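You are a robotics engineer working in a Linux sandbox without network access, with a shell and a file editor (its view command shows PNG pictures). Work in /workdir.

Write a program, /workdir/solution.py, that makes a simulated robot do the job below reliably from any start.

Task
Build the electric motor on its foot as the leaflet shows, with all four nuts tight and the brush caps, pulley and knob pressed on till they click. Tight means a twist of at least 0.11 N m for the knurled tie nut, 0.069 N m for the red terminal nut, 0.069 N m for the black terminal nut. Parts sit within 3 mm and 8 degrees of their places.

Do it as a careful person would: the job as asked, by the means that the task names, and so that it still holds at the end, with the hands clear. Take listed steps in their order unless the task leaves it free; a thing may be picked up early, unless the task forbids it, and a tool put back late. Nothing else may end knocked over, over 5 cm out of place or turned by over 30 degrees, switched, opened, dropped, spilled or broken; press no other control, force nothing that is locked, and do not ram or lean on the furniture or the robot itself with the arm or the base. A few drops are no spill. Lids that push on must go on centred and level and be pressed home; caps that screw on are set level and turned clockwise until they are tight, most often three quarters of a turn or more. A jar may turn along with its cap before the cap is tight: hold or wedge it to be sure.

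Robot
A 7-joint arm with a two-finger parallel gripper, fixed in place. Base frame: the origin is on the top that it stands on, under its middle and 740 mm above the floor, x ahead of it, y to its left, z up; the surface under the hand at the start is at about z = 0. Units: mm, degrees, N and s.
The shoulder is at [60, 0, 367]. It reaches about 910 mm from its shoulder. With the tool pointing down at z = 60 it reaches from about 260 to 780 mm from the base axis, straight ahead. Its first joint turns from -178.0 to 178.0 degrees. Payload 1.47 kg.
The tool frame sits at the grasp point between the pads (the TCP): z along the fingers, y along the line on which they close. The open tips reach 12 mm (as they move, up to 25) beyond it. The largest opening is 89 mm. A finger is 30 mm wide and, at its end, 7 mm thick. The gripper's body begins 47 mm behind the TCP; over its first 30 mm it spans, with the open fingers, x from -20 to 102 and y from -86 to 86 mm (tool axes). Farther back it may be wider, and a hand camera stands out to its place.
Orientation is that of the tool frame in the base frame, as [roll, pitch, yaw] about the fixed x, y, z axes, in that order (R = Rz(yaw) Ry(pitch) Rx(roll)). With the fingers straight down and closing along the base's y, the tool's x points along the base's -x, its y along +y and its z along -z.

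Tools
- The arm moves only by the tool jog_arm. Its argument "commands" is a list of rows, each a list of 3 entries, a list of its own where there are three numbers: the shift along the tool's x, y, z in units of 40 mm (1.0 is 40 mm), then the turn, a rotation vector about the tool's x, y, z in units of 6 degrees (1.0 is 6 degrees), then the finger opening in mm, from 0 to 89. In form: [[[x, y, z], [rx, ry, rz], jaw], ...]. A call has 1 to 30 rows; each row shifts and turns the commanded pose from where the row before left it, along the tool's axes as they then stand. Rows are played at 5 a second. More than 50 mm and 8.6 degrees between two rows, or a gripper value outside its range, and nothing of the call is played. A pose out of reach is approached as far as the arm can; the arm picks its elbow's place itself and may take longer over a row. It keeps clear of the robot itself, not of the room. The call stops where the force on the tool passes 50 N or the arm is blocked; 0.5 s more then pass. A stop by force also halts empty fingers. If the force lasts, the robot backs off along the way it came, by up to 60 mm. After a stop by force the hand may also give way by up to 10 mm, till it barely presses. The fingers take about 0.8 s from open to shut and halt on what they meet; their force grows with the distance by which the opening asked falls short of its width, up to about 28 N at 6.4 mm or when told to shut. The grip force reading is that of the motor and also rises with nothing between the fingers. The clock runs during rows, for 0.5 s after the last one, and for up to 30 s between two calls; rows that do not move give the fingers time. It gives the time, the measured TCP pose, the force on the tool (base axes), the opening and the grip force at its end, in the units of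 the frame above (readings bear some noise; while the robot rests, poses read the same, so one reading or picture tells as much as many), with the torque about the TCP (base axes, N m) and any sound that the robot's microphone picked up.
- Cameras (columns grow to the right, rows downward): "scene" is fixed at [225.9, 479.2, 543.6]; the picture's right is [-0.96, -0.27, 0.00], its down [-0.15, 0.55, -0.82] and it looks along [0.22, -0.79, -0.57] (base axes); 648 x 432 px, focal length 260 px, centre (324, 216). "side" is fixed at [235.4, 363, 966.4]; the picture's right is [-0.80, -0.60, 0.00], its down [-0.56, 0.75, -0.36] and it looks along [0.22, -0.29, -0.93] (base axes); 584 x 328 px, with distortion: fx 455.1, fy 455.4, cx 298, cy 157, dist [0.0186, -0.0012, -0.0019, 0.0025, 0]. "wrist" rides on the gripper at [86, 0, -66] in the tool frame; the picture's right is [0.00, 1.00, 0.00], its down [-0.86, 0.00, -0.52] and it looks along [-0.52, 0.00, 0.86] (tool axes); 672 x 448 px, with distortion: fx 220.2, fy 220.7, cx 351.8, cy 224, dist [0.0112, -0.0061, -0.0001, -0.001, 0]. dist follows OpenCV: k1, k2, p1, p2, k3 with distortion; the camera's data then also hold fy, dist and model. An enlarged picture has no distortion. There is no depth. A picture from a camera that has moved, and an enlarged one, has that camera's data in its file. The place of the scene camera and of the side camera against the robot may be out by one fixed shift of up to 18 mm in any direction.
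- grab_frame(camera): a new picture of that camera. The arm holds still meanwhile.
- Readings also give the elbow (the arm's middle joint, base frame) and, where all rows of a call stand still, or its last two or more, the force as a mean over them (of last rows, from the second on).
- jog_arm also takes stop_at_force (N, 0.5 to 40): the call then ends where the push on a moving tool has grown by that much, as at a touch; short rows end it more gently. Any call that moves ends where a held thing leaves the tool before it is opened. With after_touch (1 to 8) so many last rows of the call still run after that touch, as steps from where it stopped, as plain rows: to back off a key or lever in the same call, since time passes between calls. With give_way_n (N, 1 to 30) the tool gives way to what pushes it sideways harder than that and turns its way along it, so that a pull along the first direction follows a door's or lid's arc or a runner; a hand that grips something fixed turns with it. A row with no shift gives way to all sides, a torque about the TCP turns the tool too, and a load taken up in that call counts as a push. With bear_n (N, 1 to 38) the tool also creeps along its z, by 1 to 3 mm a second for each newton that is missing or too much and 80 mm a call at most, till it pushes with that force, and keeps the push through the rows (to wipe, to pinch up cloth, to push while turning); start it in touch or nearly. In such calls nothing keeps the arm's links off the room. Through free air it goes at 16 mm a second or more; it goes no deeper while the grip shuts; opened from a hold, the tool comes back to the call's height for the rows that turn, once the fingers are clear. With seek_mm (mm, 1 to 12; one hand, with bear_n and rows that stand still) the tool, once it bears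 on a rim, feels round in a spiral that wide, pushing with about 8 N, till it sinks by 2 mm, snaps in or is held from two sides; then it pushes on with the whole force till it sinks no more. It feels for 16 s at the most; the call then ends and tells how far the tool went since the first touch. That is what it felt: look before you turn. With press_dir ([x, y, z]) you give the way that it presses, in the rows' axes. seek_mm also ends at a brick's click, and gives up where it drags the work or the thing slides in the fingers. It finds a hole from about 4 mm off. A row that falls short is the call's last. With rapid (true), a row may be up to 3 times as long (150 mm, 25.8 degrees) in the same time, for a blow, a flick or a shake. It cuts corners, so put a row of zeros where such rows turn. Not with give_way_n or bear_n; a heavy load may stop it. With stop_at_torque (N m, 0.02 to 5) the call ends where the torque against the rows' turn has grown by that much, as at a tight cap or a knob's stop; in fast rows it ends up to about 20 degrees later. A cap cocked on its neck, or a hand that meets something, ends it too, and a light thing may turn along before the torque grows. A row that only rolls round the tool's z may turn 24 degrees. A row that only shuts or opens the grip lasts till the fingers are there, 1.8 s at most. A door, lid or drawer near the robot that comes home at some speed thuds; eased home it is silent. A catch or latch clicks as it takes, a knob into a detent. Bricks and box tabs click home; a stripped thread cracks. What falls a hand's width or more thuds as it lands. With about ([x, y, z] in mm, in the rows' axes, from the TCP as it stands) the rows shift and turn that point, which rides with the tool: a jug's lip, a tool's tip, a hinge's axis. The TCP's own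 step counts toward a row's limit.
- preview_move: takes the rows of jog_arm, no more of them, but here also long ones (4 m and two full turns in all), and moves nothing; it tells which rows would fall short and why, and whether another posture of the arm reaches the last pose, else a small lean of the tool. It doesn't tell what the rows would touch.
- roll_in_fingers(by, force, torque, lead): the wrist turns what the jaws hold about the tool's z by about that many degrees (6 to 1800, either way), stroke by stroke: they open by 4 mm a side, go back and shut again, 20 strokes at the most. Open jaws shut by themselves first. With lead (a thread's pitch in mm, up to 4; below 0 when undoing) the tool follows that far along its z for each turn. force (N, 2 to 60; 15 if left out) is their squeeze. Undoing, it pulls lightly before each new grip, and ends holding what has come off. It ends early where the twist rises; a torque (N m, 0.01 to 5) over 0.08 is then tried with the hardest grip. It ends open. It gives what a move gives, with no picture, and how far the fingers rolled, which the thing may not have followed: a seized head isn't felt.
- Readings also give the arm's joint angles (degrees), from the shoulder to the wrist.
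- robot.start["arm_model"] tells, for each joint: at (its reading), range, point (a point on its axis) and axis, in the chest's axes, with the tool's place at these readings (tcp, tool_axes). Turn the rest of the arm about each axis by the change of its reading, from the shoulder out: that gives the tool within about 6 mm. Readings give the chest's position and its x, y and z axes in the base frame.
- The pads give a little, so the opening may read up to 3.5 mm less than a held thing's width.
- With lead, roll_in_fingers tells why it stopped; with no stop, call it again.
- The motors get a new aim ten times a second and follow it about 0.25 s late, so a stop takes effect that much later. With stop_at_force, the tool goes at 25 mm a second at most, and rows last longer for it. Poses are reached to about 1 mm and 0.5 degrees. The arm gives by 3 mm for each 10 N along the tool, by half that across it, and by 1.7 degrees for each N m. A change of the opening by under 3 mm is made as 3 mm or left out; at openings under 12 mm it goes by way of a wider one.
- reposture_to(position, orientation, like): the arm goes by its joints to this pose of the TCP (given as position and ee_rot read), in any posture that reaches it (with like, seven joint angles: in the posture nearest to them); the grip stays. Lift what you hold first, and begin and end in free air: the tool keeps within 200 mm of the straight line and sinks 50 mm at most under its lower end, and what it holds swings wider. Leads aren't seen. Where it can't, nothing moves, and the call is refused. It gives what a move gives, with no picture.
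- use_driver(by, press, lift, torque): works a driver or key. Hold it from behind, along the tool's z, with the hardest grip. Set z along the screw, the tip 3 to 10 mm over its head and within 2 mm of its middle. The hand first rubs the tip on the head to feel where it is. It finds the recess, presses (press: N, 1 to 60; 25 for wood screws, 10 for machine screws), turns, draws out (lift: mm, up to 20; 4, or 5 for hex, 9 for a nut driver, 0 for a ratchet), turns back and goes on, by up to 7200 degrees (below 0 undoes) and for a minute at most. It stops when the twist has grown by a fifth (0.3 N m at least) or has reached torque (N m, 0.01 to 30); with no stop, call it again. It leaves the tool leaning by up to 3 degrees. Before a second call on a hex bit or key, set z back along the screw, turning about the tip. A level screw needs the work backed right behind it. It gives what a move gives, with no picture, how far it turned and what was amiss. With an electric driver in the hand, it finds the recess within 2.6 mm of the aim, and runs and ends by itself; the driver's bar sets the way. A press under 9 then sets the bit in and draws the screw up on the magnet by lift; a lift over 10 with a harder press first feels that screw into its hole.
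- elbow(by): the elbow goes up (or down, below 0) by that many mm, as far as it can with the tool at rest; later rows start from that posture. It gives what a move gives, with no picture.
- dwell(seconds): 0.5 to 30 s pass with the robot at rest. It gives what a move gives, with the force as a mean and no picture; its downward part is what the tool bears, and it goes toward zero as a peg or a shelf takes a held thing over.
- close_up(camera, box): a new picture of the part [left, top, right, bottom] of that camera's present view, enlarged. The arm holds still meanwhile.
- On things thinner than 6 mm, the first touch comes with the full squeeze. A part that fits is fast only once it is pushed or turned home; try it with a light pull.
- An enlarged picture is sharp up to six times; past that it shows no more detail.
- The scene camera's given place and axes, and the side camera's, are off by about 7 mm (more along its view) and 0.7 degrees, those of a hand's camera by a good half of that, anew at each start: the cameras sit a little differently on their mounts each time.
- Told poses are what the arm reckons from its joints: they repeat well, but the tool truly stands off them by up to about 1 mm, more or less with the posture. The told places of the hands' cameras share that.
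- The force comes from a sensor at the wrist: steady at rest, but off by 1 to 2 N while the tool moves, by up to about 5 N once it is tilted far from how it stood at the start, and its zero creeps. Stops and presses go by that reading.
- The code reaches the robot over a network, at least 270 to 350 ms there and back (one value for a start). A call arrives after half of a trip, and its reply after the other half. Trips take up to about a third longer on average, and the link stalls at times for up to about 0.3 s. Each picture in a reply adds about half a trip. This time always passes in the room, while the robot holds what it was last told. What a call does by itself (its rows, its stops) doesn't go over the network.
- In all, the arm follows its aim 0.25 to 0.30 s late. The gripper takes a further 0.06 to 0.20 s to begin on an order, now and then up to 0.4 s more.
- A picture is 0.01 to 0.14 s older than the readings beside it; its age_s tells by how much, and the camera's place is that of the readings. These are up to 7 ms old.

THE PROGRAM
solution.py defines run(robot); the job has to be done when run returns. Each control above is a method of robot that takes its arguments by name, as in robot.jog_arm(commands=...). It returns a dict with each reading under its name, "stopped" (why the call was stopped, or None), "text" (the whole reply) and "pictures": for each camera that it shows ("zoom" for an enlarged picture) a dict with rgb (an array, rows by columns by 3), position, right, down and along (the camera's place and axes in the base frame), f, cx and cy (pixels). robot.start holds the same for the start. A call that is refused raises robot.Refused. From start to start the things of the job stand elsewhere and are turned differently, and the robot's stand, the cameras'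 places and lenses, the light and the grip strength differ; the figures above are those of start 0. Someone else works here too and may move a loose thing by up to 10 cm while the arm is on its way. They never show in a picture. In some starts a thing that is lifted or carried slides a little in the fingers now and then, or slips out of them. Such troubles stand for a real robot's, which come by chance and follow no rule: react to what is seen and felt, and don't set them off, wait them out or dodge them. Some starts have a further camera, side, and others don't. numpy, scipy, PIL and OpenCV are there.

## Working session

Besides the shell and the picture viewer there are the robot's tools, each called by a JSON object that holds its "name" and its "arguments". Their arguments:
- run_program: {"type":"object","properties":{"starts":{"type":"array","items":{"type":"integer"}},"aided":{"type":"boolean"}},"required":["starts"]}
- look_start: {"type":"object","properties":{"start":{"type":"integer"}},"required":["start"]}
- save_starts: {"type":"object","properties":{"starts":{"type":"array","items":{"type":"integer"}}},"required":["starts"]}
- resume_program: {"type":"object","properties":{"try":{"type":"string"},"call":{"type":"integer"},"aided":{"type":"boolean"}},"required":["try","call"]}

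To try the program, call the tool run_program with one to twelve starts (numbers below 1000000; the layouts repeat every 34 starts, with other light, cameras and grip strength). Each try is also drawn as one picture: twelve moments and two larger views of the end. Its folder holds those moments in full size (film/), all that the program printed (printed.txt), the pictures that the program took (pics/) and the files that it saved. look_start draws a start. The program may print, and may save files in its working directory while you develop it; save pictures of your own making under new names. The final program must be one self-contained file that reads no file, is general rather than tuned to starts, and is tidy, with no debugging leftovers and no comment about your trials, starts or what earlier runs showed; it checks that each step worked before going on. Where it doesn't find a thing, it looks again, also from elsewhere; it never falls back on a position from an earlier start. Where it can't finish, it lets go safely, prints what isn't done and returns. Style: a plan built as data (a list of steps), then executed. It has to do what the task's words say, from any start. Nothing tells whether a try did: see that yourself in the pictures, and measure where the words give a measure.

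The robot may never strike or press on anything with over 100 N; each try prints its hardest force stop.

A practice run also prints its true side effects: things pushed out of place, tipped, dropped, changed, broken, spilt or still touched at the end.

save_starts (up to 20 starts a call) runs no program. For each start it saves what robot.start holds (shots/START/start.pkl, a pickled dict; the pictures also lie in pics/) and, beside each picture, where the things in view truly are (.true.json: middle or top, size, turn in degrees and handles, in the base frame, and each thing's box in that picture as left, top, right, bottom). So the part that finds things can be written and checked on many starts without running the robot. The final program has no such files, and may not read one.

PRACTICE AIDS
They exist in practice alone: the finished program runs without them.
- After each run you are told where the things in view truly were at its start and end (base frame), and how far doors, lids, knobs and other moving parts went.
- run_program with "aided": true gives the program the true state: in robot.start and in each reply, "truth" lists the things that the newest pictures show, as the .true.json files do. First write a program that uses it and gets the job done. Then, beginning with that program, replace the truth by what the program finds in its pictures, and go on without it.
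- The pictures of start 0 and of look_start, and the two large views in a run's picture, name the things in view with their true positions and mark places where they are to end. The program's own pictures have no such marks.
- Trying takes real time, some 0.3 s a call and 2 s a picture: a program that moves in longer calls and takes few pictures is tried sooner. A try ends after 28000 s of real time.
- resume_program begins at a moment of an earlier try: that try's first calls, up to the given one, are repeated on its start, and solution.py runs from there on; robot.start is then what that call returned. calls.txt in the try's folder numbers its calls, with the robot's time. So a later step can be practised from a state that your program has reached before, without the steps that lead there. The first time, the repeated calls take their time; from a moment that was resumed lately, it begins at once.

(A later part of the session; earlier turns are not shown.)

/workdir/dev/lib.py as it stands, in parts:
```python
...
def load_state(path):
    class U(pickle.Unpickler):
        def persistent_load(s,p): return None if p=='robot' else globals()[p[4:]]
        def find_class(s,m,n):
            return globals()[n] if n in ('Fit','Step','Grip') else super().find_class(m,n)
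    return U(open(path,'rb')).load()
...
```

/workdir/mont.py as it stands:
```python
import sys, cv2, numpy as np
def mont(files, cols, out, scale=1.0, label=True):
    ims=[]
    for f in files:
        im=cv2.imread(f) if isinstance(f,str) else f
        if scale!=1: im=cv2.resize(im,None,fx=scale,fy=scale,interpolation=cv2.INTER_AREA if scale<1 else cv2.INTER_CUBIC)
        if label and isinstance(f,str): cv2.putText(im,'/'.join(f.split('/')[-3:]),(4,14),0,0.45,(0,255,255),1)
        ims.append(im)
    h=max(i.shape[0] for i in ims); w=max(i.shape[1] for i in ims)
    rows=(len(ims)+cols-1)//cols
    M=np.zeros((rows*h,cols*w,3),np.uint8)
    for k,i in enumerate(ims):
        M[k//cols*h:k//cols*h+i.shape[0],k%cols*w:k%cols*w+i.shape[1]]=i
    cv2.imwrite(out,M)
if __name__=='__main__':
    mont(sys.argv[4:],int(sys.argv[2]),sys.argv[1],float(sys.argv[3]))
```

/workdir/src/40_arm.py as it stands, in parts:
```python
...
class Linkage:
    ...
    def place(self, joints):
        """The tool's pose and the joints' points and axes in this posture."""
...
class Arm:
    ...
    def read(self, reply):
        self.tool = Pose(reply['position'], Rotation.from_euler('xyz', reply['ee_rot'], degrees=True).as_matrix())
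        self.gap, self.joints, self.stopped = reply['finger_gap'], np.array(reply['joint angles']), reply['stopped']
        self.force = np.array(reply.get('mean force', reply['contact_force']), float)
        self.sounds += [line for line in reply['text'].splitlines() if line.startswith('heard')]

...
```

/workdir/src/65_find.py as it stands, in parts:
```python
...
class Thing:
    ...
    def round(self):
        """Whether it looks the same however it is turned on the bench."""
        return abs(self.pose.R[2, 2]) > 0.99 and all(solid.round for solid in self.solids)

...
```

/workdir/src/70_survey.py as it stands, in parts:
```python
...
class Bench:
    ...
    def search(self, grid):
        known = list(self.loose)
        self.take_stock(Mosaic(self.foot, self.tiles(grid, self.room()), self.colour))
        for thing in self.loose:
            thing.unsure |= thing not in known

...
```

```bash
cd /workdir; for d in runs/040_*; do echo "== $d"; grep -E "SAB|TROUBLE|EXAMINE|grip none|stock missing \['" $d/trace.txt | grep -v "in _carry2" | sed -E 's/ was \[.*paint/ p/; s/views 3 clarity//; s/ in (\w+) .*/ in \1/; s/EXAMINE/EX/; s/^#[0-9]+ //; s/ low .*//; s/ +/ /g' | cut -c1-110 | head -42; done
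```

```text
== runs/040_start138
t232 SAB drop steel spacer [11. 25. 96.]
t282 EX steel spacer False o009 0.26 at [-122.19 154.63 24.82] lean 90.0 p 0.79
t335 EX steel spacer False o012 0.22 at [ 90.59 -15.17 6.82] lean 90.0 p 0.9
t391 EX steel spacer False o015 0.13 at [-174.53 141.34 0. ] lean 0.0 p 0.65
t448 EX steel spacer False o018 0.18 at [-77.12 -10.28 19.82] lean 90.0 p 0.72
t503 EX steel spacer False o021 0.32 at [85.97 10.64 6.82] lean 90.0 p 0.68
t557 EX steel spacer False o024 0.15 at [-115.65 13.64 6.82] lean 90.0 p 0.64
t614 EX steel spacer False o027 0.23 at [-109.93 165.8 24.82] lean 90.0 p 0.77
t670 EX steel spacer False o030 0.26 at [-85.98 11.37 6.82] lean 90.0 p 0.75
t670 TROUBLE it is not to be seen in locate
t733 EX steel spacer False o033 0.15 at [ 77.63 -11.61 19.82] lean 90.0 p 0.72
t784 EX steel spacer False o036 0.14 at [-174.7 125.49 11.9 ] lean 180.0 p 0.68
t840 EX steel spacer False o039 0.16 at [-245.83 0.84 0. ] lean 0.0 p 0.42
t891 EX steel spacer False o042 0.21 at [-109.36 103.54 24.82] lean 90.0 p 0.61
t946 EX steel spacer True o045 0.44 at [-232.71 -15.15 10.07] lean 90.0 p 0.07
t946 grip none steel spacer [-233. -15. 10.]
t946 TROUBLE there is no room to take it in choose_slide
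t999 EX steel spacer False o048 0.19 at [-109.55 101.86 6.82] lean 90.0 p 0.65
t1056 EX steel spacer True o051 0.8 at [-15.91 49.37 13.94] lean 0.0 p 0.49
t1177 SAB drop brass spacer [ 19. -12. 96.]
t1226 EX brass spacer True o064 0.77 at [103.19 -72.05 0. ] lean 0.0 p 0.69
t1240 TROUBLE the fingers met something in close_on
t1267 stock missing ['tie nut']
t1293 EX brass spacer True o068 0.79 at [102.91 -72.27 0. ] lean 0.0 p 0.75
t1629 EX tie nut True o092 0.75 at [249.2 -49.2 0. ] lean 0.0 p 0.74
t1657 SAB drop tie nut [-32. 2. 134.]
t1708 EX tie nut True o097 0.75 at [-12.8 5.44 63.07] lean 0.0 p 0.56
t1801 SAB drop carbon brush [-91. 82. 128.]
t1857 EX carbon brush True o110 0.76 at [-105.88 94.84 0. ] lean 0.0 p 0.93
t1927 SAB drop carbon brush [-11. -0. 131.]
t1981 EX carbon brush False o119 0.0 at [77.1 53.41 0. ] lean 0.0 p 0.0
t2042 EX carbon brush True o122 0.79 at [-22.92 13.26 63.24] lean 0.0 p 0.41
t2174 TROUBLE it does not click in press
t2229 SAB drop brush cap [ 99. 57. 121.]
t2276 EX brush cap True o137 0.64 at [211.26 -30.13 6.92] lean 90.0 p 0.74
t2341 EX brush cap True o143 0.79 at [ -0.04 -139.54 16.5 ] lean 180.0 p 0.45
t2414 EX brush cap True o149 0.73 at [ -8.44 -139.76 7. ] lean 90.0 p 0.52
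t2482 EX brush cap True o155 0.81 at [ -0.67 -141.12 0. ] lean 0.0 p 0.71
t2563 TROUBLE it does not go on in thread
t2713 SAB drop black nut [ -9. -19. 126.]
t2763 EX black nut True o171 0.63 at [-59.01 154.26 9.3 ] lean 90.0 p 0.7
t2822 EX black nut True o177 0.64 at [-102.38 116.23 9.3 ] lean 90.0 p 0.7
== runs/040_start141
t191 SAB drop steel spacer [-82. 54. 96.]
t242 EX steel spacer True o005 0.54 at [-93.8 57.82 6.82] lean 90.0 p 0.74
t242 grip none steel spacer [-94. 58. 7.]
t312 EX steel spacer True o008 0.56 at [-101.05 43.57 6.82] lean 90.0 p 0.71
t379 EX steel spacer True o014 0.72 at [ 59.52 120.35 0. ] lean 0.0 p 0.86
t457 SAB drop steel spacer [-14. -5. 98.]
t513 EX steel spacer False o023 0.31 at [-86.79 10.87 6.82] lean 90.0 p 0.73
t570 EX steel spacer False o026 0.2 at [ 84.53 -62.65 6.82] lean 90.0 p 0.4
t624 EX steel spacer False o029 0.1 at [-34.06 59.25 19.82] lean 90.0 p 0.87
t681 EX steel spacer False o032 0.14 at [-169.38 -42.09 24.82] lean 90.0 p 0.82
t736 EX steel spacer False o035 0.16 at [-87.05 -62.96 0. ] lean 0.0 p 0.61
t792 EX steel spacer False o038 0.31 at [84.5 9.59 6.82] lean 90.0 p 0.62
t851 EX steel spacer False o041 0.16 at [-77.19 -11.35 19.82] lean 90.0 p 0.7
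t909 EX steel spacer False o044 0.13 at [155.08 32.46 11.9 ] lean 180.0 p 0.41
t909 TROUBLE it is not to be seen in locate
t970 EX steel spacer False o047 0.22 at [86.06 12.76 6.82] lean 90.0 p 0.74
t1025 EX steel spacer False o050 0.17 at [-75.79 -47.78 19.82] lean 90.0 p 0.64
t1083 EX steel spacer False o053 0.17 at [ 76.07 -68.7 6.82] lean 90.0 p 0.57
t1142 EX steel spacer False o056 0.12 at [-77.84 -14.32 19.82] lean 90.0 p 0.71
t1202 EX steel spacer False o059 0.19 at [ 88.28 -67.93 6.82] lean 90.0 p 0.47
t1259 EX steel spacer False o062 0.22 at [-77.65 17.37 19.82] lean 90.0 p 0.55
t1317 EX steel spacer False o065 0.22 at [78.09 9.04 19.82] lean 90.0 p 0.7
t1374 EX steel spacer True o068 0.68 at [-26.9 -29.71 20.96] lean 90.0 p 0.38
t1441 EX steel spacer True o074 0.49 at [ 64.92 117.34 6.82] lean 90.0 p 0.88
t1481 TROUBLE it slipped out of the fingers in mind_hold
t1534 EX steel spacer True o080 0.72 at [ 62.88 103.77 0. ] lean 0.0 p 0.9
t1756 SAB drop field coil [ -66. -134. 91.]
t1806 EX field coil True o101 0.72 at [ -82.46 -179.77 0. ] lean 0.0 p 0.95
t1879 SAB drop armature [-164. -7. 102.]
t1927 EX armature True o110 0.72 at [-182.92 -9.46 0. ] lean 0.0 p 0.94
t2000 SAB drop brush plate [ 43. 13. 124.]
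t2053 EX brush plate True o120 0.72 at [110.28 25.17 7.61] lean 10.0 p 0.66
t2115 EX brush plate True o126 0.67 at [-120.91 -179.7 0. ] lean 0.0 p 0.67
t2267 SAB drop carbon brush [ -1. 13. 128.]
t2291 EX carbon brush True o143 0.45 at [-1.14 27.37 60.22] lean 79.11 p 0.04
t2291 grip none carbon brush [-1. 27. 60.]
t2291 TROUBLE there is no room to take it in choose_slide
t2362 EX carbon brush True o146 0.69 at [-9.99 26.33 46.86] lean 90.0 p 0.24
t2362 grip none carbon brush [-10. 26. 47.]
t2362 TROUBLE there is no room to take it in choose_slide
t2421 EX carbon brush True o149 0.72 at [-10.02 25.93 46.53] lean 90.0 p 0.24
t2421 grip none carbon brush [-10. 26. 47.]
== runs/040_start144
t176 SAB drop steel spacer [-45. 41. 95.]
t229 EX steel spacer True o005 0.82 at [-45.56 53.41 13.9 ] lean 0.0 p 0.54
t302 SAB drop steel spacer [-12. 36. 99.]
t354 EX steel spacer False o014 0.1 at [ 3.4 138.69 0. ] lean 0.0 p 0.96
t406 EX steel spacer True o017 0.73 at [-94.09 137.44 0. ] lean 0.0 p 0.96
t525 SAB drop brass spacer [-42. -0. 95.]
t548 EX brass spacer False o030 0.14 at [-41.69 -0.05 44. ] lean 0.22 p 0.11
t608 EX brass spacer True o033 0.84 at [-55.19 -21.65 13.75] lean 0.0 p 0.29
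t608 grip none brass spacer [-55. -22. 14.]
t683 EX brass spacer False o036 0.16 at [-94.85 -26.87 13.75] lean 0.0 p 0.72
t738 EX brass spacer True o039 0.71 at [-90.54 -25.5 6.82] lean 90.0 p 0.62
t808 EX brass spacer True o045 0.8 at [ 39.91 -138.86 0. ] lean 0.0 p 0.69
t881 SAB drop brass spacer [ -99. -121. 96.]
t933 EX brass spacer True o054 0.8 at [-110.17 -129.74 0. ] lean 0.0 p 0.67
t996 SAB drop field coil [-1. 41. 91.]
t1018 EX field coil False o063 0.23 at [-0.54 41.45 14. ] lean 0.14 p 0.08
t1055 stock missing ['field coil']
t1214 EX field coil False o066 0.17 at [172.86 66.43 24. ] lean 90.0 p 0.92
t1279 EX field coil False o069 0.13 at [12.93 92.54 0. ] lean 0.0 p 0.3
t1348 EX field coil True o072 0.76 at [ 3.16 59.29 25.86] lean 109.66 p 0.66
t1418 EX field coil True o078 0.79 at [ 34.69 -239.12 12.08] lean 90.0 p 0.92
t1484 EX field coil True o084 0.78 at [ 39.62 -259.43 0. ] lean 0.0 p 0.97
t1549 SAB drop armature [ 0. 1. 154.]
t1572 EX armature True o093 0.57 at [32.33 0.51 29.74] lean 93.55 p 0.66
t1572 grip none armature [32. 1. 30.]
t1572 TROUBLE there is no room to take it in choose_slide
t1639 EX armature False o096 0.22 at [-22.36 10.05 61.92] lean 90.0 p 0.62
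t1703 EX armature False o099 0.16 at [ 88.87 -37.15 17.92] lean 90.0 p 0.41
t1767 EX armature False o102 0.13 at [ 46.09 -83.93 17.92] lean 90.0 p 0.77
t1828 EX armature False o105 0.14 at [ 93.81 -52.19 17.92] lean 90.0 p 0.44
t1893 EX armature False o108 0.13 at [ 84.55 -52.5 17.92] lean 90.0 p 0.6
t1952 EX armature False o111 0.27 at [-20.77 4.61 61.92] lean 90.0 p 0.64
t2013 EX armature False o114 0.16 at [ 77.19 -55.55 1.14] lean 35.0 p 0.75
t2072 EX armature False o117 0.24 at [ 28.44 -12.19 61.92] lean 90.0 p 0.63
t2072 TROUBLE it is not to be seen in locate
t2141 EX armature False o120 0.21 at [ 90.19 -49.71 17.92] lean 90.0 p 0.73
t2203 EX armature False o123 0.19 at [ 76.54 -82.48 17.92] lean 90.0 p 0.38
t2265 EX armature False o126 0.17 at [-73.29 38.67 31.92] lean 90.0 p 0.54
t2332 EX armature True o129 0.44 at [22.9 76.1 15.06] lean 78.09 p 0.61
t2332 grip none armature [23. 76. 15.]
t2332 TROUBLE there is no room to take it in choose_slide
t2404 EX armature False o132 0.16 at [ 77.85 -53.24 1.14] lean 35.0 p 0.79
== runs/040_start147
t214 SAB drop steel spacer [-173. 23. 97.]
t264 EX steel spacer False o009 0.14 at [-185.83 17.12 6.82] lean 90.0 p 0.9
t315 EX steel spacer True o012 0.58 at [-175.35 21.51 6.82] lean 90.0 p 0.76
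t376 EX steel spacer True o018 0.44 at [-339.58 154.45 6.82] lean 90.0 p 0.92
t440 EX steel spacer True o024 0.54 at [-346.02 160.18 6.82] lean 90.0 p 0.9
t503 EX steel spacer True o030 0.59 at [-339.71 159.77 0. ] lean 0.0 p 0.85
t576 SAB drop field core [-8. 34. 95.]
t630 EX field core True o039 0.73 at [ -3.13 106.02 0. ] lean 0.0 p 0.75
t714 SAB drop brass spacer [-54. 3. 96.]
t767 EX brass spacer True o048 0.69 at [-143.02 7.22 6.82] lean 90.0 p 0.77
t825 EX brass spacer True o054 0.6 at [-339.05 168.06 6.82] lean 90.0 p 0.8
t844 TROUBLE the fingers did not close on it in close_on
t893 EX brass spacer True o058 0.61 at [-339.18 167.63 6.82] lean 90.0 p 0.86
t911 TROUBLE the fingers did not close on it in close_on
t959 EX brass spacer True o062 0.54 at [-339. 168.21 6.82] lean 90.0 p 0.8
t977 TROUBLE the fingers did not close on it in close_on
t1028 EX brass spacer True o066 0.58 at [-339.31 167.52 6.82] lean 90.0 p 0.86
t1046 TROUBLE the fingers did not close on it in close_on
t1097 EX brass spacer True o070 0.62 at [-338.97 168.02 6.82] lean 90.0 p 0.84
t1115 TROUBLE the fingers did not close on it in close_on
t1164 EX brass spacer True o074 0.62 at [-339.25 167.7 6.82] lean 90.0 p 0.85
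t1182 TROUBLE the fingers did not close on it in close_on
t1233 EX brass spacer True o078 0.64 at [-338.95 167.79 6.82] lean 90.0 p 0.8
t1250 TROUBLE the fingers did not close on it in close_on
t1301 EX brass spacer True o082 0.63 at [-338.96 167.99 6.82] lean 90.0 p 0.82
t1319 TROUBLE the fingers did not close on it in close_on
t1368 EX brass spacer True o086 0.6 at [-339.22 167.54 6.82] lean 90.0 p 0.89
t1386 TROUBLE the fingers did not close on it in close_on
t1436 EX brass spacer True o090 0.61 at [-339.3 167.72 6.82] lean 90.0 p 0.86
t1454 TROUBLE the fingers did not close on it in close_on
t1503 EX brass spacer True o094 0.6 at [-339.35 167.71 6.82] lean 90.0 p 0.82
t1521 TROUBLE the fingers did not close on it in close_on
t1526 TROUBLE the brass spacer could not be fitted in carry_out
== runs/040_start150
t160 SAB drop steel spacer [-40. -2. 95.]
t182 EX steel spacer False o005 0.12 at [-40.18 -1.65 14. ] lean 0.1 p 0.33
t237 EX steel spacer True o008 0.86 at [-41.77 21.11 13.94] lean 0.0 p 0.29
t257 TROUBLE the arm was held up on its way in go
t308 EX steel spacer False o013 0.1 at [-297.28 16.12 19.82] lean 90.0 p 0.82
t361 EX steel spacer False o016 0.29 at [-87.05 11.79 6.82] lean 90.0 p 0.84
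t414 EX steel spacer False o019 0.14 at [ 109.54 -102.15 12. ] lean 0.0 p 0.95
t464 EX steel spacer False o022 0.18 at [86.21 -9.11 6.82] lean 90.0 p 0.67
t516 EX steel spacer False o025 0.14 at [-160.18 -16.53 11.9 ] lean 180.0 p 0.66
t571 EX steel spacer False o028 0.3 at [84.55 10.82 6.82] lean 90.0 p 0.58
t626 EX steel spacer False o031 0.11 at [-78.51 -3.66 19.82] lean 90.0 p 0.78
t681 EX steel spacer False o034 0.16 at [ 77.31 -11.75 19.82] lean 90.0 p 0.66
t681 TROUBLE it is not to be seen in locate
t737 EX steel spacer False o037 0.27 at [-84.03 8.11 6.82] lean 90.0 p 0.64
t794 EX steel spacer False o040 0.09 at [-338.09 108.19 0. ] lean 0.0 p 0.64
t843 EX steel spacer False o043 0.15 at [-171.1 -1.85 24.82] lean 90.0 p 0.72
t895 EX steel spacer True o046 0.64 at [-27.09 39.74 21.02] lean 90.0 p 0.37
t951 EX steel spacer True o052 0.58 at [-235.59 143.78 6.82] lean 90.0 p 0.88
t1011 EX steel spacer True o058 0.71 at [-240.21 138.99 0. ] lean 0.0 p 0.87
t1189 SAB drop brass spacer [-42. -0. 95.]
t1211 EX brass spacer False o075 0.15 at [-42.08 -0.21 44. ] lean 0.1 p 0.12
t1267 EX brass spacer True o078 0.74 at [-29.61 -43.51 21.04] lean 90.0 p 0.54
t1267 grip none brass spacer [-30. -44. 21.]
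t1336 EX brass spacer False o081 0.18 at [-66.57 -28.23 21.04] lean 90.0 p 0.56
t1389 EX brass spacer True o084 0.69 at [-71.55 -25.06 20.72] lean 90.0 p 0.68
t1445 EX brass spacer True o090 0.65 at [-144.54 54.02 6.82] lean 90.0 p 0.79
t1507 EX brass spacer True o096 0.78 at [-140.31 60.15 0. ] lean 0.0 p 0.77
t1571 SAB drop brass spacer [-20. 46. 96.]
t1623 EX brass spacer True o105 0.7 at [ 99.1 178.51 6.82] lean 90.0 p 0.77
t1623 grip none brass spacer [ 99. 179. 7.]
t1690 EX brass spacer True o108 0.64 at [ 67.53 164.85 6.82] lean 90.0 p 0.85
t1750 EX brass spacer True o114 0.71 at [-238.67 132.41 6.82] lean 90.0 p 0.69
t1775 TROUBLE the arm was held up on its way in go
t1823 EX brass spacer True o119 0.67 at [-291.92 209.69 6.82] lean 90.0 p 0.71
t1879 EX brass spacer True o125 0.67 at [-237.85 133.45 6.82] lean 90.0 p 0.84
t1942 EX brass spacer True o131 0.8 at [-239.13 140.56 0. ] lean 0.0 p 0.76
t2010 SAB drop field coil [-48. 56. 73.]
t2058 EX field coil True o140 0.77 at [-89.17 124.49 12.02] lean 90.0 p 0.91
t2119 EX field coil True o146 0.75 at [-169.73 59.37 12. ] lean 90.0 p 0.94
t2179 EX field coil True o152 0.81 at [-179.85 40.05 0. ] lean 0.0 p 0.94
t2200 TROUBLE the arm was held up on its way in swing
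t2245 EX field coil True o157 0.82 at [-155.27 46.38 0. ] lean 0.0 p 0.94
== runs/040_start153
t176 SAB drop steel spacer [-12. 24. 96.]
t227 EX steel spacer False o005 0.13 at [-182.79 69.85 24.82] lean 90.0 p 0.7
t279 EX steel spacer False o008 0.08 at [21.87 59.75 19.82] lean 90.0 p 0.9
t330 EX steel spacer False o011 0.28 at [83.91 9.71 6.82] lean 90.0 p 0.67
t385 EX steel spacer True o014 0.89 at [-4.84 28.5 13.57] lean 0.0 p 0.66
t542 SAB drop brass spacer [-60. 38. 95.]
t595 EX brass spacer True o031 0.84 at [-61.83 42.19 13.56] lean 0.0 p 0.36
t662 SAB drop brass spacer [10. 6. 98.]
t713 EX brass spacer False o040 0.24 at [ 1.28 13.01 59.9 ] lean 180.0 p 0.24
t768 EX brass spacer True o043 0.43 at [ 0.7 5.66 48.03] lean 76.65 p 0.2
t780 TROUBLE it is not where it was in pick
t808 stock missing ['brass spacer']
t944 EX brass spacer False o047 0.11 at [356.37 -98.72 0. ] lean 0.0 p 0.53
t992 EX brass spacer False o050 0.12 at [346.21 -74.59 0. ] lean 0.0 p 0.47
t1046 EX brass spacer False o053 0.14 at [392.02 -46.19 0. ] lean 0.0 p 0.5
t1094 EX brass spacer False o056 0.16 at [396.89 -47.99 0. ] lean 0.0 p 0.62
t1121 stock missing ['brass spacer']
t1253 EX brass spacer False o059 0.22 at [10.66 5.23 50.82] lean 90.0 p 0.24
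t1280 stock missing ['brass spacer']
t1280 TROUBLE it is not to be seen in locate
t1416 EX brass spacer False o062 0.12 at [345.86 -80.24 15.9 ] lean 180.0 p 0.54
t1468 EX brass spacer False o065 0.14 at [360.43 -49.69 0. ] lean 0.0 p 0.58
t1519 EX brass spacer False o068 0.16 at [364.09 -45.14 15.9 ] lean 180.0 p 0.66
t1542 stock missing ['brass spacer']
t1673 EX brass spacer False o071 0.21 at [ 8.84 -0.28 44. ] lean 0.0 p 0.3
t1728 EX brass spacer False o074 0.24 at [ 8.37 15.97 50.82] lean 90.0 p 0.1
t1781 EX brass spacer False o077 0.2 at [ 8.58 7.94 50.82] lean 90.0 p 0.24
t1807 stock missing ['brass spacer']
t1807 TROUBLE it is not to be seen in locate
t1943 EX brass spacer False o080 0.21 at [ 5.32 12.25 50.82] lean 90.0 p 0.04
t1968 stock missing ['brass spacer']
t2065 stock missing ['brass spacer']
t2065 TROUBLE it is not to be seen in locate
t2207 EX brass spacer False o083 0.21 at [ 5.17 9.84 44. ] lean 0.0 p 0.24
t2235 stock missing ['brass spacer']
t2364 EX brass spacer False o086 0.2 at [10.41 -3.7 50.82] lean 90.0 p 0.27
t2392 stock missing ['brass spacer']
t2392 TROUBLE it is not to be seen in locate
t2530 EX brass spacer False o089 0.34 at [-240.48 136.52 18.82] lean 90.0 p 0.36
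t2579 EX brass spacer False o092 0.18 at [-237.06 125.7 18.82] lean 90.0 p 0.42
t2629 EX brass spacer False o095 0.14 at [-76.02 41.37 19.82] lean 90.0 p 0.09
t2657 stock missing ['brass spacer']
== runs/040_start160
t565 SAB drop tie nut [118. 66. 138.]
t613 EX tie nut True o042 0.79 at [132.23 80.02 0. ] lean 0.0 p 0.5
t713 SAB drop carbon brush [ -0. -12. 128.]
t737 EX carbon brush False o055 0.21 at [ -0.21 -12.05 60. ] lean 0.1 p 0.0
t799 EX carbon brush False o058 0.0 at [77.23 57.19 0. ] lean 0.0 p 0.0
t863 EX carbon brush True o061 0.59 at [ 59.88 -17.57 14.93] lean 83.11 p 0.43
t863 grip none carbon brush [ 60. -18. 15.]
t863 TROUBLE there is no room to take it in choose_slide
t923 EX carbon brush True o064 0.58 at [ 60.2 -17.86 14.99] lean 83.51 p 0.44
t923 grip none carbon brush [ 60. -18. 15.]
t923 TROUBLE there is no room to take it in choose_slide
t981 EX carbon brush True o067 0.58 at [ 59.85 -17.84 14.36] lean 81.61 p 0.43
t981 grip none carbon brush [ 60. -18. 14.]
t981 TROUBLE there is no room to take it in choose_slide
t1041 EX carbon brush True o070 0.59 at [ 59.9 -17.84 14.68] lean 82.65 p 0.37
t1041 grip none carbon brush [ 60. -18. 15.]
t1041 TROUBLE there is no room to take it in choose_slide
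t1102 EX carbon brush True o073 0.57 at [ 59.9 -17.97 14.42] lean 81.66 p 0.43
t1102 grip none carbon brush [ 60. -18. 14.]
t1102 TROUBLE there is no room to take it in choose_slide
t1161 EX carbon brush True o076 0.58 at [ 59.99 -17.77 14.98] lean 82.37 p 0.39
t1161 grip none carbon brush [ 60. -18. 15.]
t1161 TROUBLE there is no room to take it in choose_slide
t1222 EX carbon brush True o079 0.59 at [ 60.06 -17.93 14.51] lean 81.32 p 0.5
t1222 grip none carbon brush [ 60. -18. 15.]
t1222 TROUBLE there is no room to take it in choose_slide
t1283 EX carbon brush True o082 0.6 at [ 60.03 -17.78 14.54] lean 82.35 p 0.42
t1283 grip none carbon brush [ 60. -18. 15.]
t1283 TROUBLE there is no room to take it in choose_slide
t1342 EX carbon brush True o085 0.58 at [ 60.02 -17.79 14.81] lean 82.33 p 0.39
t1342 grip none carbon brush [ 60. -18. 15.]
t1342 TROUBLE there is no room to take it in choose_slide
t1402 EX carbon brush True o088 0.57 at [ 60.03 -17.97 14.6 ] lean 81.68 p 0.46
t1402 grip none carbon brush [ 60. -18. 15.]
t1402 TROUBLE there is no room to take it in choose_slide
t1462 EX carbon brush True o091 0.58 at [ 59.89 -17.71 14.71] lean 82.12 p 0.46
t1462 grip none carbon brush [ 60. -18. 15.]
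t1462 TROUBLE there is no room to take it in choose_slide
t1472 TROUBLE the carbon brush could not be fitted in carry_out
== runs/040_start163
t224 SAB drop steel spacer [42. -0. 95.]
t248 EX steel spacer False o009 0.23 at [41.55 -0.01 14. ] lean 0.0 p 0.57
t303 EX steel spacer False o012 0.09 at [-182.19 119.83 11.9 ] lean 180.0 p 0.91
t355 EX steel spacer False o015 0.24 at [-85.26 11.45 6.82] lean 90.0 p 0.68
t413 EX steel spacer False o018 0.16 at [ 77.43 -11.36 19.82] lean 90.0 p 0.76
t469 EX steel spacer True o021 0.79 at [37.61 12.61 14.06] lean 0.0 p 0.74
t685 SAB drop field coil [-8. -9. 96.]
t741 EX field coil True o042 0.76 at [ -28.62 -166.44 12. ] lean 90.0 p 0.95
t803 EX field coil True o048 0.8 at [ -59.79 -260.69 0. ] lean 0.0 p 0.98
t865 SAB drop armature [-1. -0. 91.]
t888 EX armature False o057 0.22 at [-1.34 -0.02 16. ] lean 0.22 p 0.5
t957 EX armature False o060 0.16 at [ 89.76 -48.46 17.92] lean 90.0 p 0.75
t1020 EX armature False o063 0.13 at [ 47.65 -84.19 17.92] lean 90.0 p 0.85
t1086 EX armature False o066 0.18 at [ 82.69 -52.09 17.92] lean 90.0 p 0.52
t1152 EX armature False o069 0.14 at [ 85.69 -52.88 17.92] lean 90.0 p 0.42
t1218 EX armature False o072 0.19 at [-3.69 9.66 45.14] lean 35.0 p 0.8
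t1281 EX armature False o075 0.15 at [ 78.25 -53.33 1.14] lean 35.0 p 0.79
t1343 EX armature False o078 0.16 at [ 5.96 13. 45.14] lean 35.0 p 0.7
t1343 TROUBLE it is not to be seen in locate
t1407 EX armature True o081 0.79 at [11.46 60.5 18.07] lean 74.5 p 0.14
t1407 grip none armature [11. 60. 18.]
t1407 TROUBLE there is no room to take it in choose_slide
t1475 EX armature False o084 0.22 at [89.95 42.16 17.92] lean 90.0 p 0.36
t1538 EX armature False o087 0.15 at [-6.59 1.38 45.14] lean 35.0 p 0.59
t1603 EX armature False o090 0.16 at [ 88.72 -34.07 17.92] lean 90.0 p 0.38
t1667 EX armature False o093 0.22 at [ 76.59 -80.55 17.92] lean 90.0 p 0.4
t1729 EX armature False o096 0.16 at [ 90.55 -58.91 17.92] lean 90.0 p 0.4
t1789 EX armature False o099 0.21 at [-8.2 1.92 45.14] lean 35.0 p 0.71
t1851 EX armature False o102 0.09 at [-163.77 104.87 1.14] lean 35.0 p 0.15
t1911 EX armature False o105 0.19 at [-13.33 -0.14 45.14] lean 35.0 p 0.7
t1911 TROUBLE it is not to be seen in locate
t1975 EX armature False o108 0.2 at [-26.95 12.01 61.92] lean 90.0 p 0.65
t2040 EX armature False o111 0.29 at [ 66.15 189.91 17.92] lean 90.0 p 0.5
t2099 EX armature False o114 0.15 at [ 85.74 -43.45 17.92] lean 90.0 p 0.37
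t2161 EX armature False o117 0.18 at [ 79.17 -81.44 17.92] lean 90.0 p 0.63
t2225 EX armature False o120 0.15 at [-71.9 38.86 31.92] lean 90.0 p 0.43
t2292 EX armature True o123 0.43 at [21.42 79.78 27.95] lean 77.06 p 0.7
t2292 grip none armature [21. 80. 28.]
t2292 TROUBLE there is no room to take it in choose_slide
t2353 EX armature False o126 0.12 at [21.42 79.78 27.95] lean 77.06 p 0.59
t2421 EX armature False o129 0.21 at [-58.76 72.03 17.92] lean 90.0 p 0.3
t2489 EX armature False o132 0.16 at [ 89.83 -32.56 17.92] lean 90.0 p 0.42
```

```bash
cd /workdir; grep -A14 "t825 " runs/040_start147/trace.txt | cut -c1-200; sed -n '/SAB drop switch wheel/,$p' runs/040_start138/trace.txt | grep -vE "stock missing|False" | cut -c1-190 | head -30
```

```text
#450 t825   EXAMINE brass spacer True o054 views 3 clarity 0.6 at [-339.05  168.06    6.82] lean 90.0 was [-337.95  167.68    6.82] 90.0 paint 0.8
#450 t825   grip brass spacer at [-339.  168.    7.] tilt 90 lean 36 world 54 twist -2 margin 12 touch 4.75 PARK [-340.  160.    4.] tilt 0 fall 3.71
#454 t836   fit pick o055 sup 0.83 n 157 d [ 0.12 -0.92  0.  ] [-0.    0.    0.05]
#456 t839    play {'stop_at_force': 6} part [-344.82  141.44   57.4 ] F [-0.5  0.5  0.6] gap 28.1 None 
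#457 t840    play {} part [-344.82  141.34   57.4 ] F [-0.5  0.3  0.8] gap 28.1 None 
#458 t841    play {} part [-344.82  141.34   57.4 ] F [-0.5  0.4  0.7] gap 28.1 None 
#459 t842    play {} part [-344.82  141.34   57.4 ] F [-0.5  0.4  0.7] gap 28.1 None 
#460 t844 TROUBLE the fingers did not close on it in close_on pick set_part [-345.  141.   57.] 5.7 None
#478 t870 stock missing [] low [('armature', [-173.0, 48.0, 1.0], 35), ('brass spacer', [-339.0, 167.0, 7.0], 90)]
#490 t893   EXAMINE brass spacer True o058 views 3 clarity 0.61 at [-339.18  167.63    6.82] lean 90.0 was [-338.93  167.14    6.82] 90.0 paint 0.86
#490 t893   grip brass spacer at [-339.  168.    7.] tilt 90 lean 36 world 54 twist 0 margin 12 touch 4.75 PARK [-340.  160.    4.] tilt 0 fall 3.71
#494 t902   fit pick o059 sup 0.8 n 157 d [ 0.19 -0.56  0.  ] [ 0.   -0.   -1.68]
#496 t906    play {'stop_at_force': 6} part [-345.22  141.44   57.8 ] F [-0.5  0.4  0.5] gap 28.1 None 
#497 t907    play {} part [-345.32  141.44   57.8 ] F [-0.6  0.5  0.6] gap 28.1 None 
#498 t908    play {} part [-345.32  141.44   57.8 ] F [-0.5  0.5  0.6] gap 28.1 None 
#499 t909    play {} part [-345.32  141.44   57.8 ] F [-0.5  0.5  0.5] gap 28.1 None 
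#1567 t3028 SAB drop switch wheel [ 46. -37. 133.]
#1567 t3028 TROUBLE the arm was held up on its way in _carry2 insert set_part [ 45. -37. 162.] 6.0 None
#1913 t3595 TROUBLE it is not to be seen in locate set_part carry_out [-211.   41.  330.] 88.8 None
#2007 t3735   EXAMINE switch wheel True o220 views 3 clarity 0.45 at [130.77 -72.01  12.  ] lean 180.0 was [131.19 -72.85   0.  ] 0.0 paint 0.76
#2007 t3735   grip switch wheel at [131. -72.  12.] tilt 180 lean 120 world 60 twist 54 margin 12 touch 7.25 PARK [   3. -160.   16.] tilt 90 fall 0.76
#2011 t3756   fit pick o221 sup 0.52 n 41 d [-0.12 -0.5   0.  ] [0. 0. 0.]
#2013 t3761    play {'stop_at_force': 6} part [126.82 -85.81  37.1 ] F [1.5 0.9 0.7] gap 28.0 stopped in row 9: the force  
#2013 t3761 TROUBLE the fingers met something in close_on pick set_part [127. -86.  37.] 28.0 stopped in row 9: the force on the tool changed by as much as was asked; the commanded pose now 
#2043 t3812   EXAMINE switch wheel True o224 views 3 clarity 0.44 at [131.39 -72.43  12.68] lean 173.43 was [131.04 -72.45  12.  ] 180.0 paint 0.74
#2043 t3812   grip switch wheel at [131. -72.  13.] tilt 173 lean 120 world 54 twist 16 margin 12 touch 7.25 PARK [   3. -159.   16.] tilt 90 fall 0.97
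#2047 t3830   fit pick o225 sup 0.46 n 42 d [-0.15 -0.51  0.  ] [0. 0. 0.]
#2050 t3838    play {'stop_at_force': 3} part [121.66 -78.81  27.7 ] F [1.3 0.7 0.1] gap 27.2 stopped in row 9: the force  
#2053 t3842   fit pick o226 sup 0.35 n 15 d [ 0.39 -0.07  0.  ] [0. 0. 0.]
#2058 t3851   gauge carry switch wheel o227 rise -15.5 clarity 0.58 SLIDE
#2060 t3857    play {'stop_at_force': 3} part [   2.6  -159.38   12.08] F [ 0.3  0.9 -1.3] gap 12.0 None 
#2307 t4239 TROUBLE it is not to be seen in locate set_part carry_out [178. -34. 330.] 88.4 None
#2677 t4874 TROUBLE it is not to be seen in locate set_part carry_out [-94. -48.  93.] 40.0 None
#2735 t4990   EXAMINE switch wheel True o266 views 3 clarity 0.43 at [   8.8  -134.98   12.  ] lean 180.0 was [  13.48 -133.19    0.  ] 0.0 paint 0.74
#2735 t4990   grip switch wheel at [   9. -135.   12.] tilt 180 lean 120 world 60 twist 1 margin 12 touch 7.25 PARK [   3. -159.   16.] tilt 90 fall 0.72
#2739 t5009   fit pick o267 sup 0.47 n 42 d [-0.6  -0.31  0.  ] [0. 0. 0.]
#2741 t5014    play {'stop_at_force': 6} part [  -4.51 -138.56   37.1 ] F [ 1.5  2.9 -0.3] gap 28.0 stopped in row 9: the force  
#2741 t5014 TROUBLE the fingers met something in close_on pick set_part [  -5. -139.   37.] 28.0 stopped in row 9: the force on the tool changed by as much as was asked; the commanded pose n
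#2771 t5063   EXAMINE switch wheel True o270 views 3 clarity 0.43 at [   9.21 -137.02   13.12] lean 168.38 was [   8.6  -135.61   12.  ] 180.0 paint 0.75
#2771 t5063   grip switch wheel at [   9. -137.   13.] tilt 168 lean 133 world 35 twist 21 margin 12 touch 5.5 PARK [  -3. -161.   18.] tilt 90 fall 2.26
#2775 t5080   fit pick o271 sup 0.53 n 93 d [ 3.68 -1.13  0.  ] [ 0.    0.   -0.35]
#2778 t5088    play {'stop_at_force': 3} part [  21.65 -129.81   34.6 ] F [2.  2.5 0.3] gap 28.4 stopped in row 7: the force  
#2778 t5088 TROUBLE the fingers met something in close_on pick set_part [  22. -130.   35.] 28.4 stopped in row 7: the force on the tool changed by as much as was asked; the commanded pose n
#3096 t5606 TROUBLE it is not to be seen in locate set_part carry_out [-116.   76.  330.] 88.8 None
#3246 t5860   EXAMINE switch wheel True o295 views 3 clarity 0.44 at [   5.22 -139.85   12.  ] lean 180.0 was [   5.15 -134.86    0.  ] 0.0 paint 0.7
#3246 t5860   grip switch wheel at [   5. -140.   12.] tilt 180 lean 120 world 60 twist -4 margin 12 touch 7.25 PARK [   3. -160.   16.] tilt 90 fall 0.76
```

```bash
cd /workdir && grep -A1 -E "^#45[3-9] |^#460 " runs/040_start147/calls_full.txt | grep -v "^--" | cut -c1-420; python3 mont.py v/a.png 3 0.6 runs/040_start138/o/{218,219,220,264,265,266}_*
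```

```text
#453 jog_arm {'commands': 5}
   time: 836.0 | position: [154.3, 438.8, 63.4] | ee_rot: [179.4, -54.2, 75.8] | contact_force: [-0.5, 0.4, 0.6] | mean force: [-0.45, 0.49, 0.54] | ft_torque: [-0.12, -0.02, -0.06] | finger_gap: 28.1 | gripper_force: 0.1 | joint angles: [79.1, 55.3, 1.1, 148.3, 4.4, -77.8, 0.6] | elbow: [110.2, 266.0, 490.9] | joints allow a turn about the tool's z of: [20.0, -80.0]
#454 close_up {'camera': 'wrist', 'box': [297.97, 254.6, 409.97, 329.26]}
#455 jog_arm {'commands': 2}
   time: 838.1 | position: [154.8, 438.2, 63.4] | ee_rot: [179.9, -54.1, 75.8] | contact_force: [-0.5, 0.5, 0.7] | ft_torque: [-0.13, -0.02, -0.07] | finger_gap: 28.1 | gripper_force: 0.1 | joint angles: [78.7, 55.2, 0.9, 148.5, 3.4, -77.7, 0.7] | elbow: [112.1, 265.0, 491.0] | joints allow a turn about the tool's z of: [20.0, -90.0]
#456 jog_arm {'commands': 10, 'stop_at_force': 6}
   time: 839.5 | position: [154.9, 438.1, 57.4] | ee_rot: [179.8, -54.1, 75.8] | contact_force: [-0.5, 0.5, 0.6] | ft_torque: [-0.13, -0.02, -0.06] | finger_gap: 28.1 | gripper_force: 0.1 | joint angles: [78.7, 56.5, 1.0, 147.6, 3.4, -78.2, 0.6] | elbow: [113.0, 267.9, 485.0] | out of reach, approached as far as the arm can: row 3 (row 3: the arm would meet the robot's body; short by 4.0 mm and 0.0 degrees) | joints 
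#457 jog_arm {'commands': 3}
   time: 840.6 | position: [154.9, 438.0, 57.4] | ee_rot: [179.8, -54.1, 75.8] | contact_force: [-0.5, 0.3, 0.8] | ft_torque: [-0.12, -0.02, -0.06] | finger_gap: 28.1 | gripper_force: 0.1 | joint angles: [78.7, 56.5, 1.0, 147.6, 3.4, -78.2, 0.6] | elbow: [113.0, 267.9, 485.0] | out of reach, approached as far as the arm can: row 1 (row 1: the arm would meet the robot's body; short by 17.0 mm and 0.0 degrees) | joints
#458 jog_arm {'commands': 3}
   time: 841.6 | position: [154.9, 438.0, 57.4] | ee_rot: [179.8, -54.1, 75.8] | contact_force: [-0.5, 0.4, 0.7] | ft_torque: [-0.12, -0.02, -0.06] | finger_gap: 28.1 | gripper_force: 0.0 | joint angles: [78.7, 56.5, 1.0, 147.6, 3.4, -78.2, 0.6] | elbow: [113.0, 267.9, 485.0] | out of reach, approached as far as the arm can: row 1 (row 1: the arm would meet the robot's body; short by 17.0 mm and 0.0 degrees) | joints
#459 jog_arm {'commands': 3}
   time: 842.6 | position: [154.9, 438.0, 57.4] | ee_rot: [179.8, -54.1, 75.8] | contact_force: [-0.5, 0.4, 0.7] | ft_torque: [-0.12, -0.02, -0.07] | finger_gap: 28.1 | gripper_force: 0.2 | joint angles: [78.7, 56.5, 1.0, 147.6, 3.4, -78.2, 0.6] | elbow: [113.0, 267.9, 485.0] | out of reach, approached as far as the arm can: row 1 (row 1: the arm would meet the robot's body; short by 17.0 mm and 0.0 degrees) | joints
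#460 jog_arm {'commands': 2}
   time: 844.3 | position: [154.9, 438.0, 57.4] | ee_rot: [179.8, -54.1, 75.8] | contact_force: [-0.5, 0.3, 0.7] | mean force: [-0.47, 0.35, 0.69] | ft_torque: [-0.12, -0.01, -0.06] | finger_gap: 5.7 | gripper_force: 0.1 | joint angles: [78.7, 56.5, 1.0, 147.6, 3.4, -78.2, 0.6] | elbow: [113.0, 267.9, 485.0] | joints allow a turn about the tool's z of: [0.0, 0.0]
```

View /workdir/v/a.png

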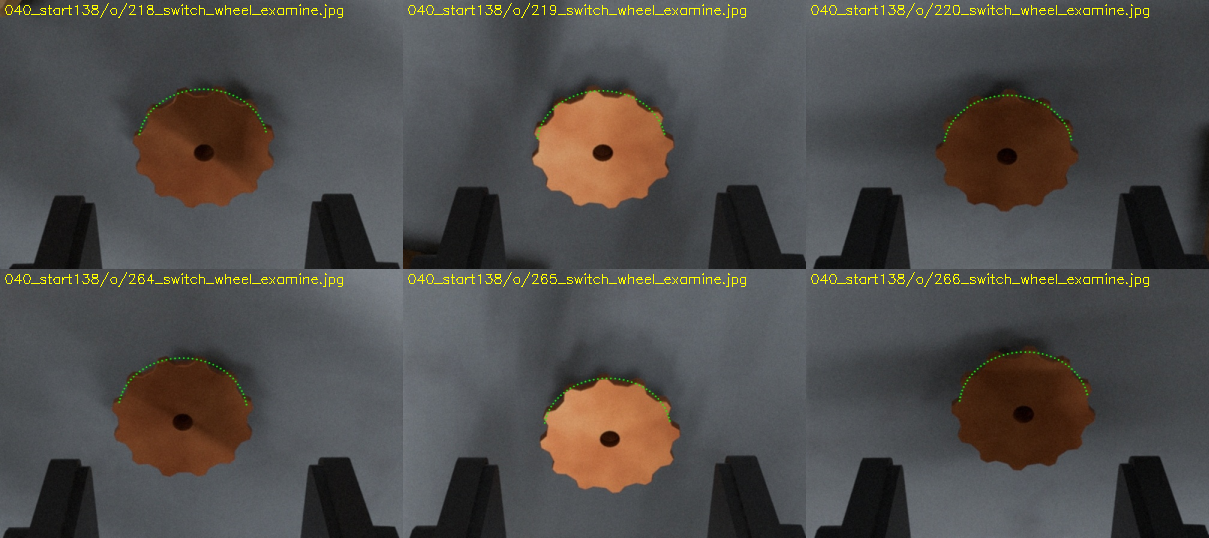

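```bash
cd /workdir && cat > dev/k1.py <<'E'
exec(open('/workdir/dev/lib.py').read())
import re
L=load_state('runs/040_start147/state_0.pkl')['f'].linkage
ok=[];bad=[]
for p in glob.glob('runs/0[34]*/calls_full.txt'):
    for l in open(p):
        m=re.search(r'position: (\[.*?\]).*ee_rot: (\[.*?\]).*joint angles: (\[.*?\])',l)
        if not m: continue
        J=np.array(eval(m.group(3))); why=re.findall(r'\(row \d+: (.*?); short by ([\d.]+)',l)
        if why or J[3]>130: 
            w=L.place(J)[1][5]; e=(np.hypot(*(w-L.shoulder)[:2]),w[2],w[0],w[1],*J)
            (bad if why else ok).append((e,why[:1],p.split('/')[1]))
from collections import Counter
print(Counter(b[1][0][0] for b in bad))
seen=set()
for e,why,p in bad:
    k=(p,round(e[0]/20),round(e[1]/20),why[0][0])
    if k not in seen: seen.add(k); print(p,np.round(e).astype(int),why[0])
E=np.array([o[0] for o in ok])
for z in range(100,700,40):
    s=E[(E[:,1]>=z)&(E[:,1]<z+40)]
    if len(s): print(z,len(s),np.round(s[s[:,0].argmin()]).astype(int),'maxJ4',s[:,7].max())
print(L.limits)
E
python3 dev/k1.py | cut -c1-200 | head -70
```

```text
Counter({"the arm would meet the robot's body": 44})
040_start147 [204 141  95 201  79  56   1 148   3 -78   1] ("the arm would meet the robot's body", '4.0')
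100 25 [165 124 196  94  67  68 -18 150  -9 -92  13] maxJ4 149.8
140 74 [150 160 140 126  54  56   2 157  -2 -78  -4] maxJ4 157.4
180 80 [150 183 141 126  54  50   2 161  -2 -75  -4] maxJ4 165.3
220 99 [135 255 191  29  10  27   2 173   2 -46 109] maxJ4 173.0
260 6802 [133 286 181 -55 -25  15   0 177   0  -2   0] maxJ4 177.7
300 5076 [134 321 182 -54 -26  -1   2 180   1  12   0] maxJ4 179.5
340 2947 [137 360 196  18   7 -18   0 180   0  18   2] maxJ4 180.3
380 1638 [146 392 190  67  26 -28   1 178   1  30  26] maxJ4 178.2
420 127 [136 440 195  17   7 -45   0 177   0  48   2] maxJ4 177.0
460 7 [164 477 202 -82 -29 -42  -1 169  -1  53 -13] maxJ4 168.6
500 50 [164 537 199 -88 -22 -48  -7 161  -7  67  -8] maxJ4 163.9
540 3586 [148 578 198  54  28 -53  -4 157  -4  76  29] maxJ4 158.3
580 74 [164 596 199 -88 -21 -50  -6 152  -6  77  -8] maxJ4 153.3
620 7 [164 635 198 -88 -21 -49  -6 146  -5  83  -8] maxJ4 145.7
[[-175.  175.]
 [-116.  118.]
 [-175.  175.]
 [  -3.  181.]
 [-175.  175.]
 [ -95.  178.]
 [-175.  175.]]
```

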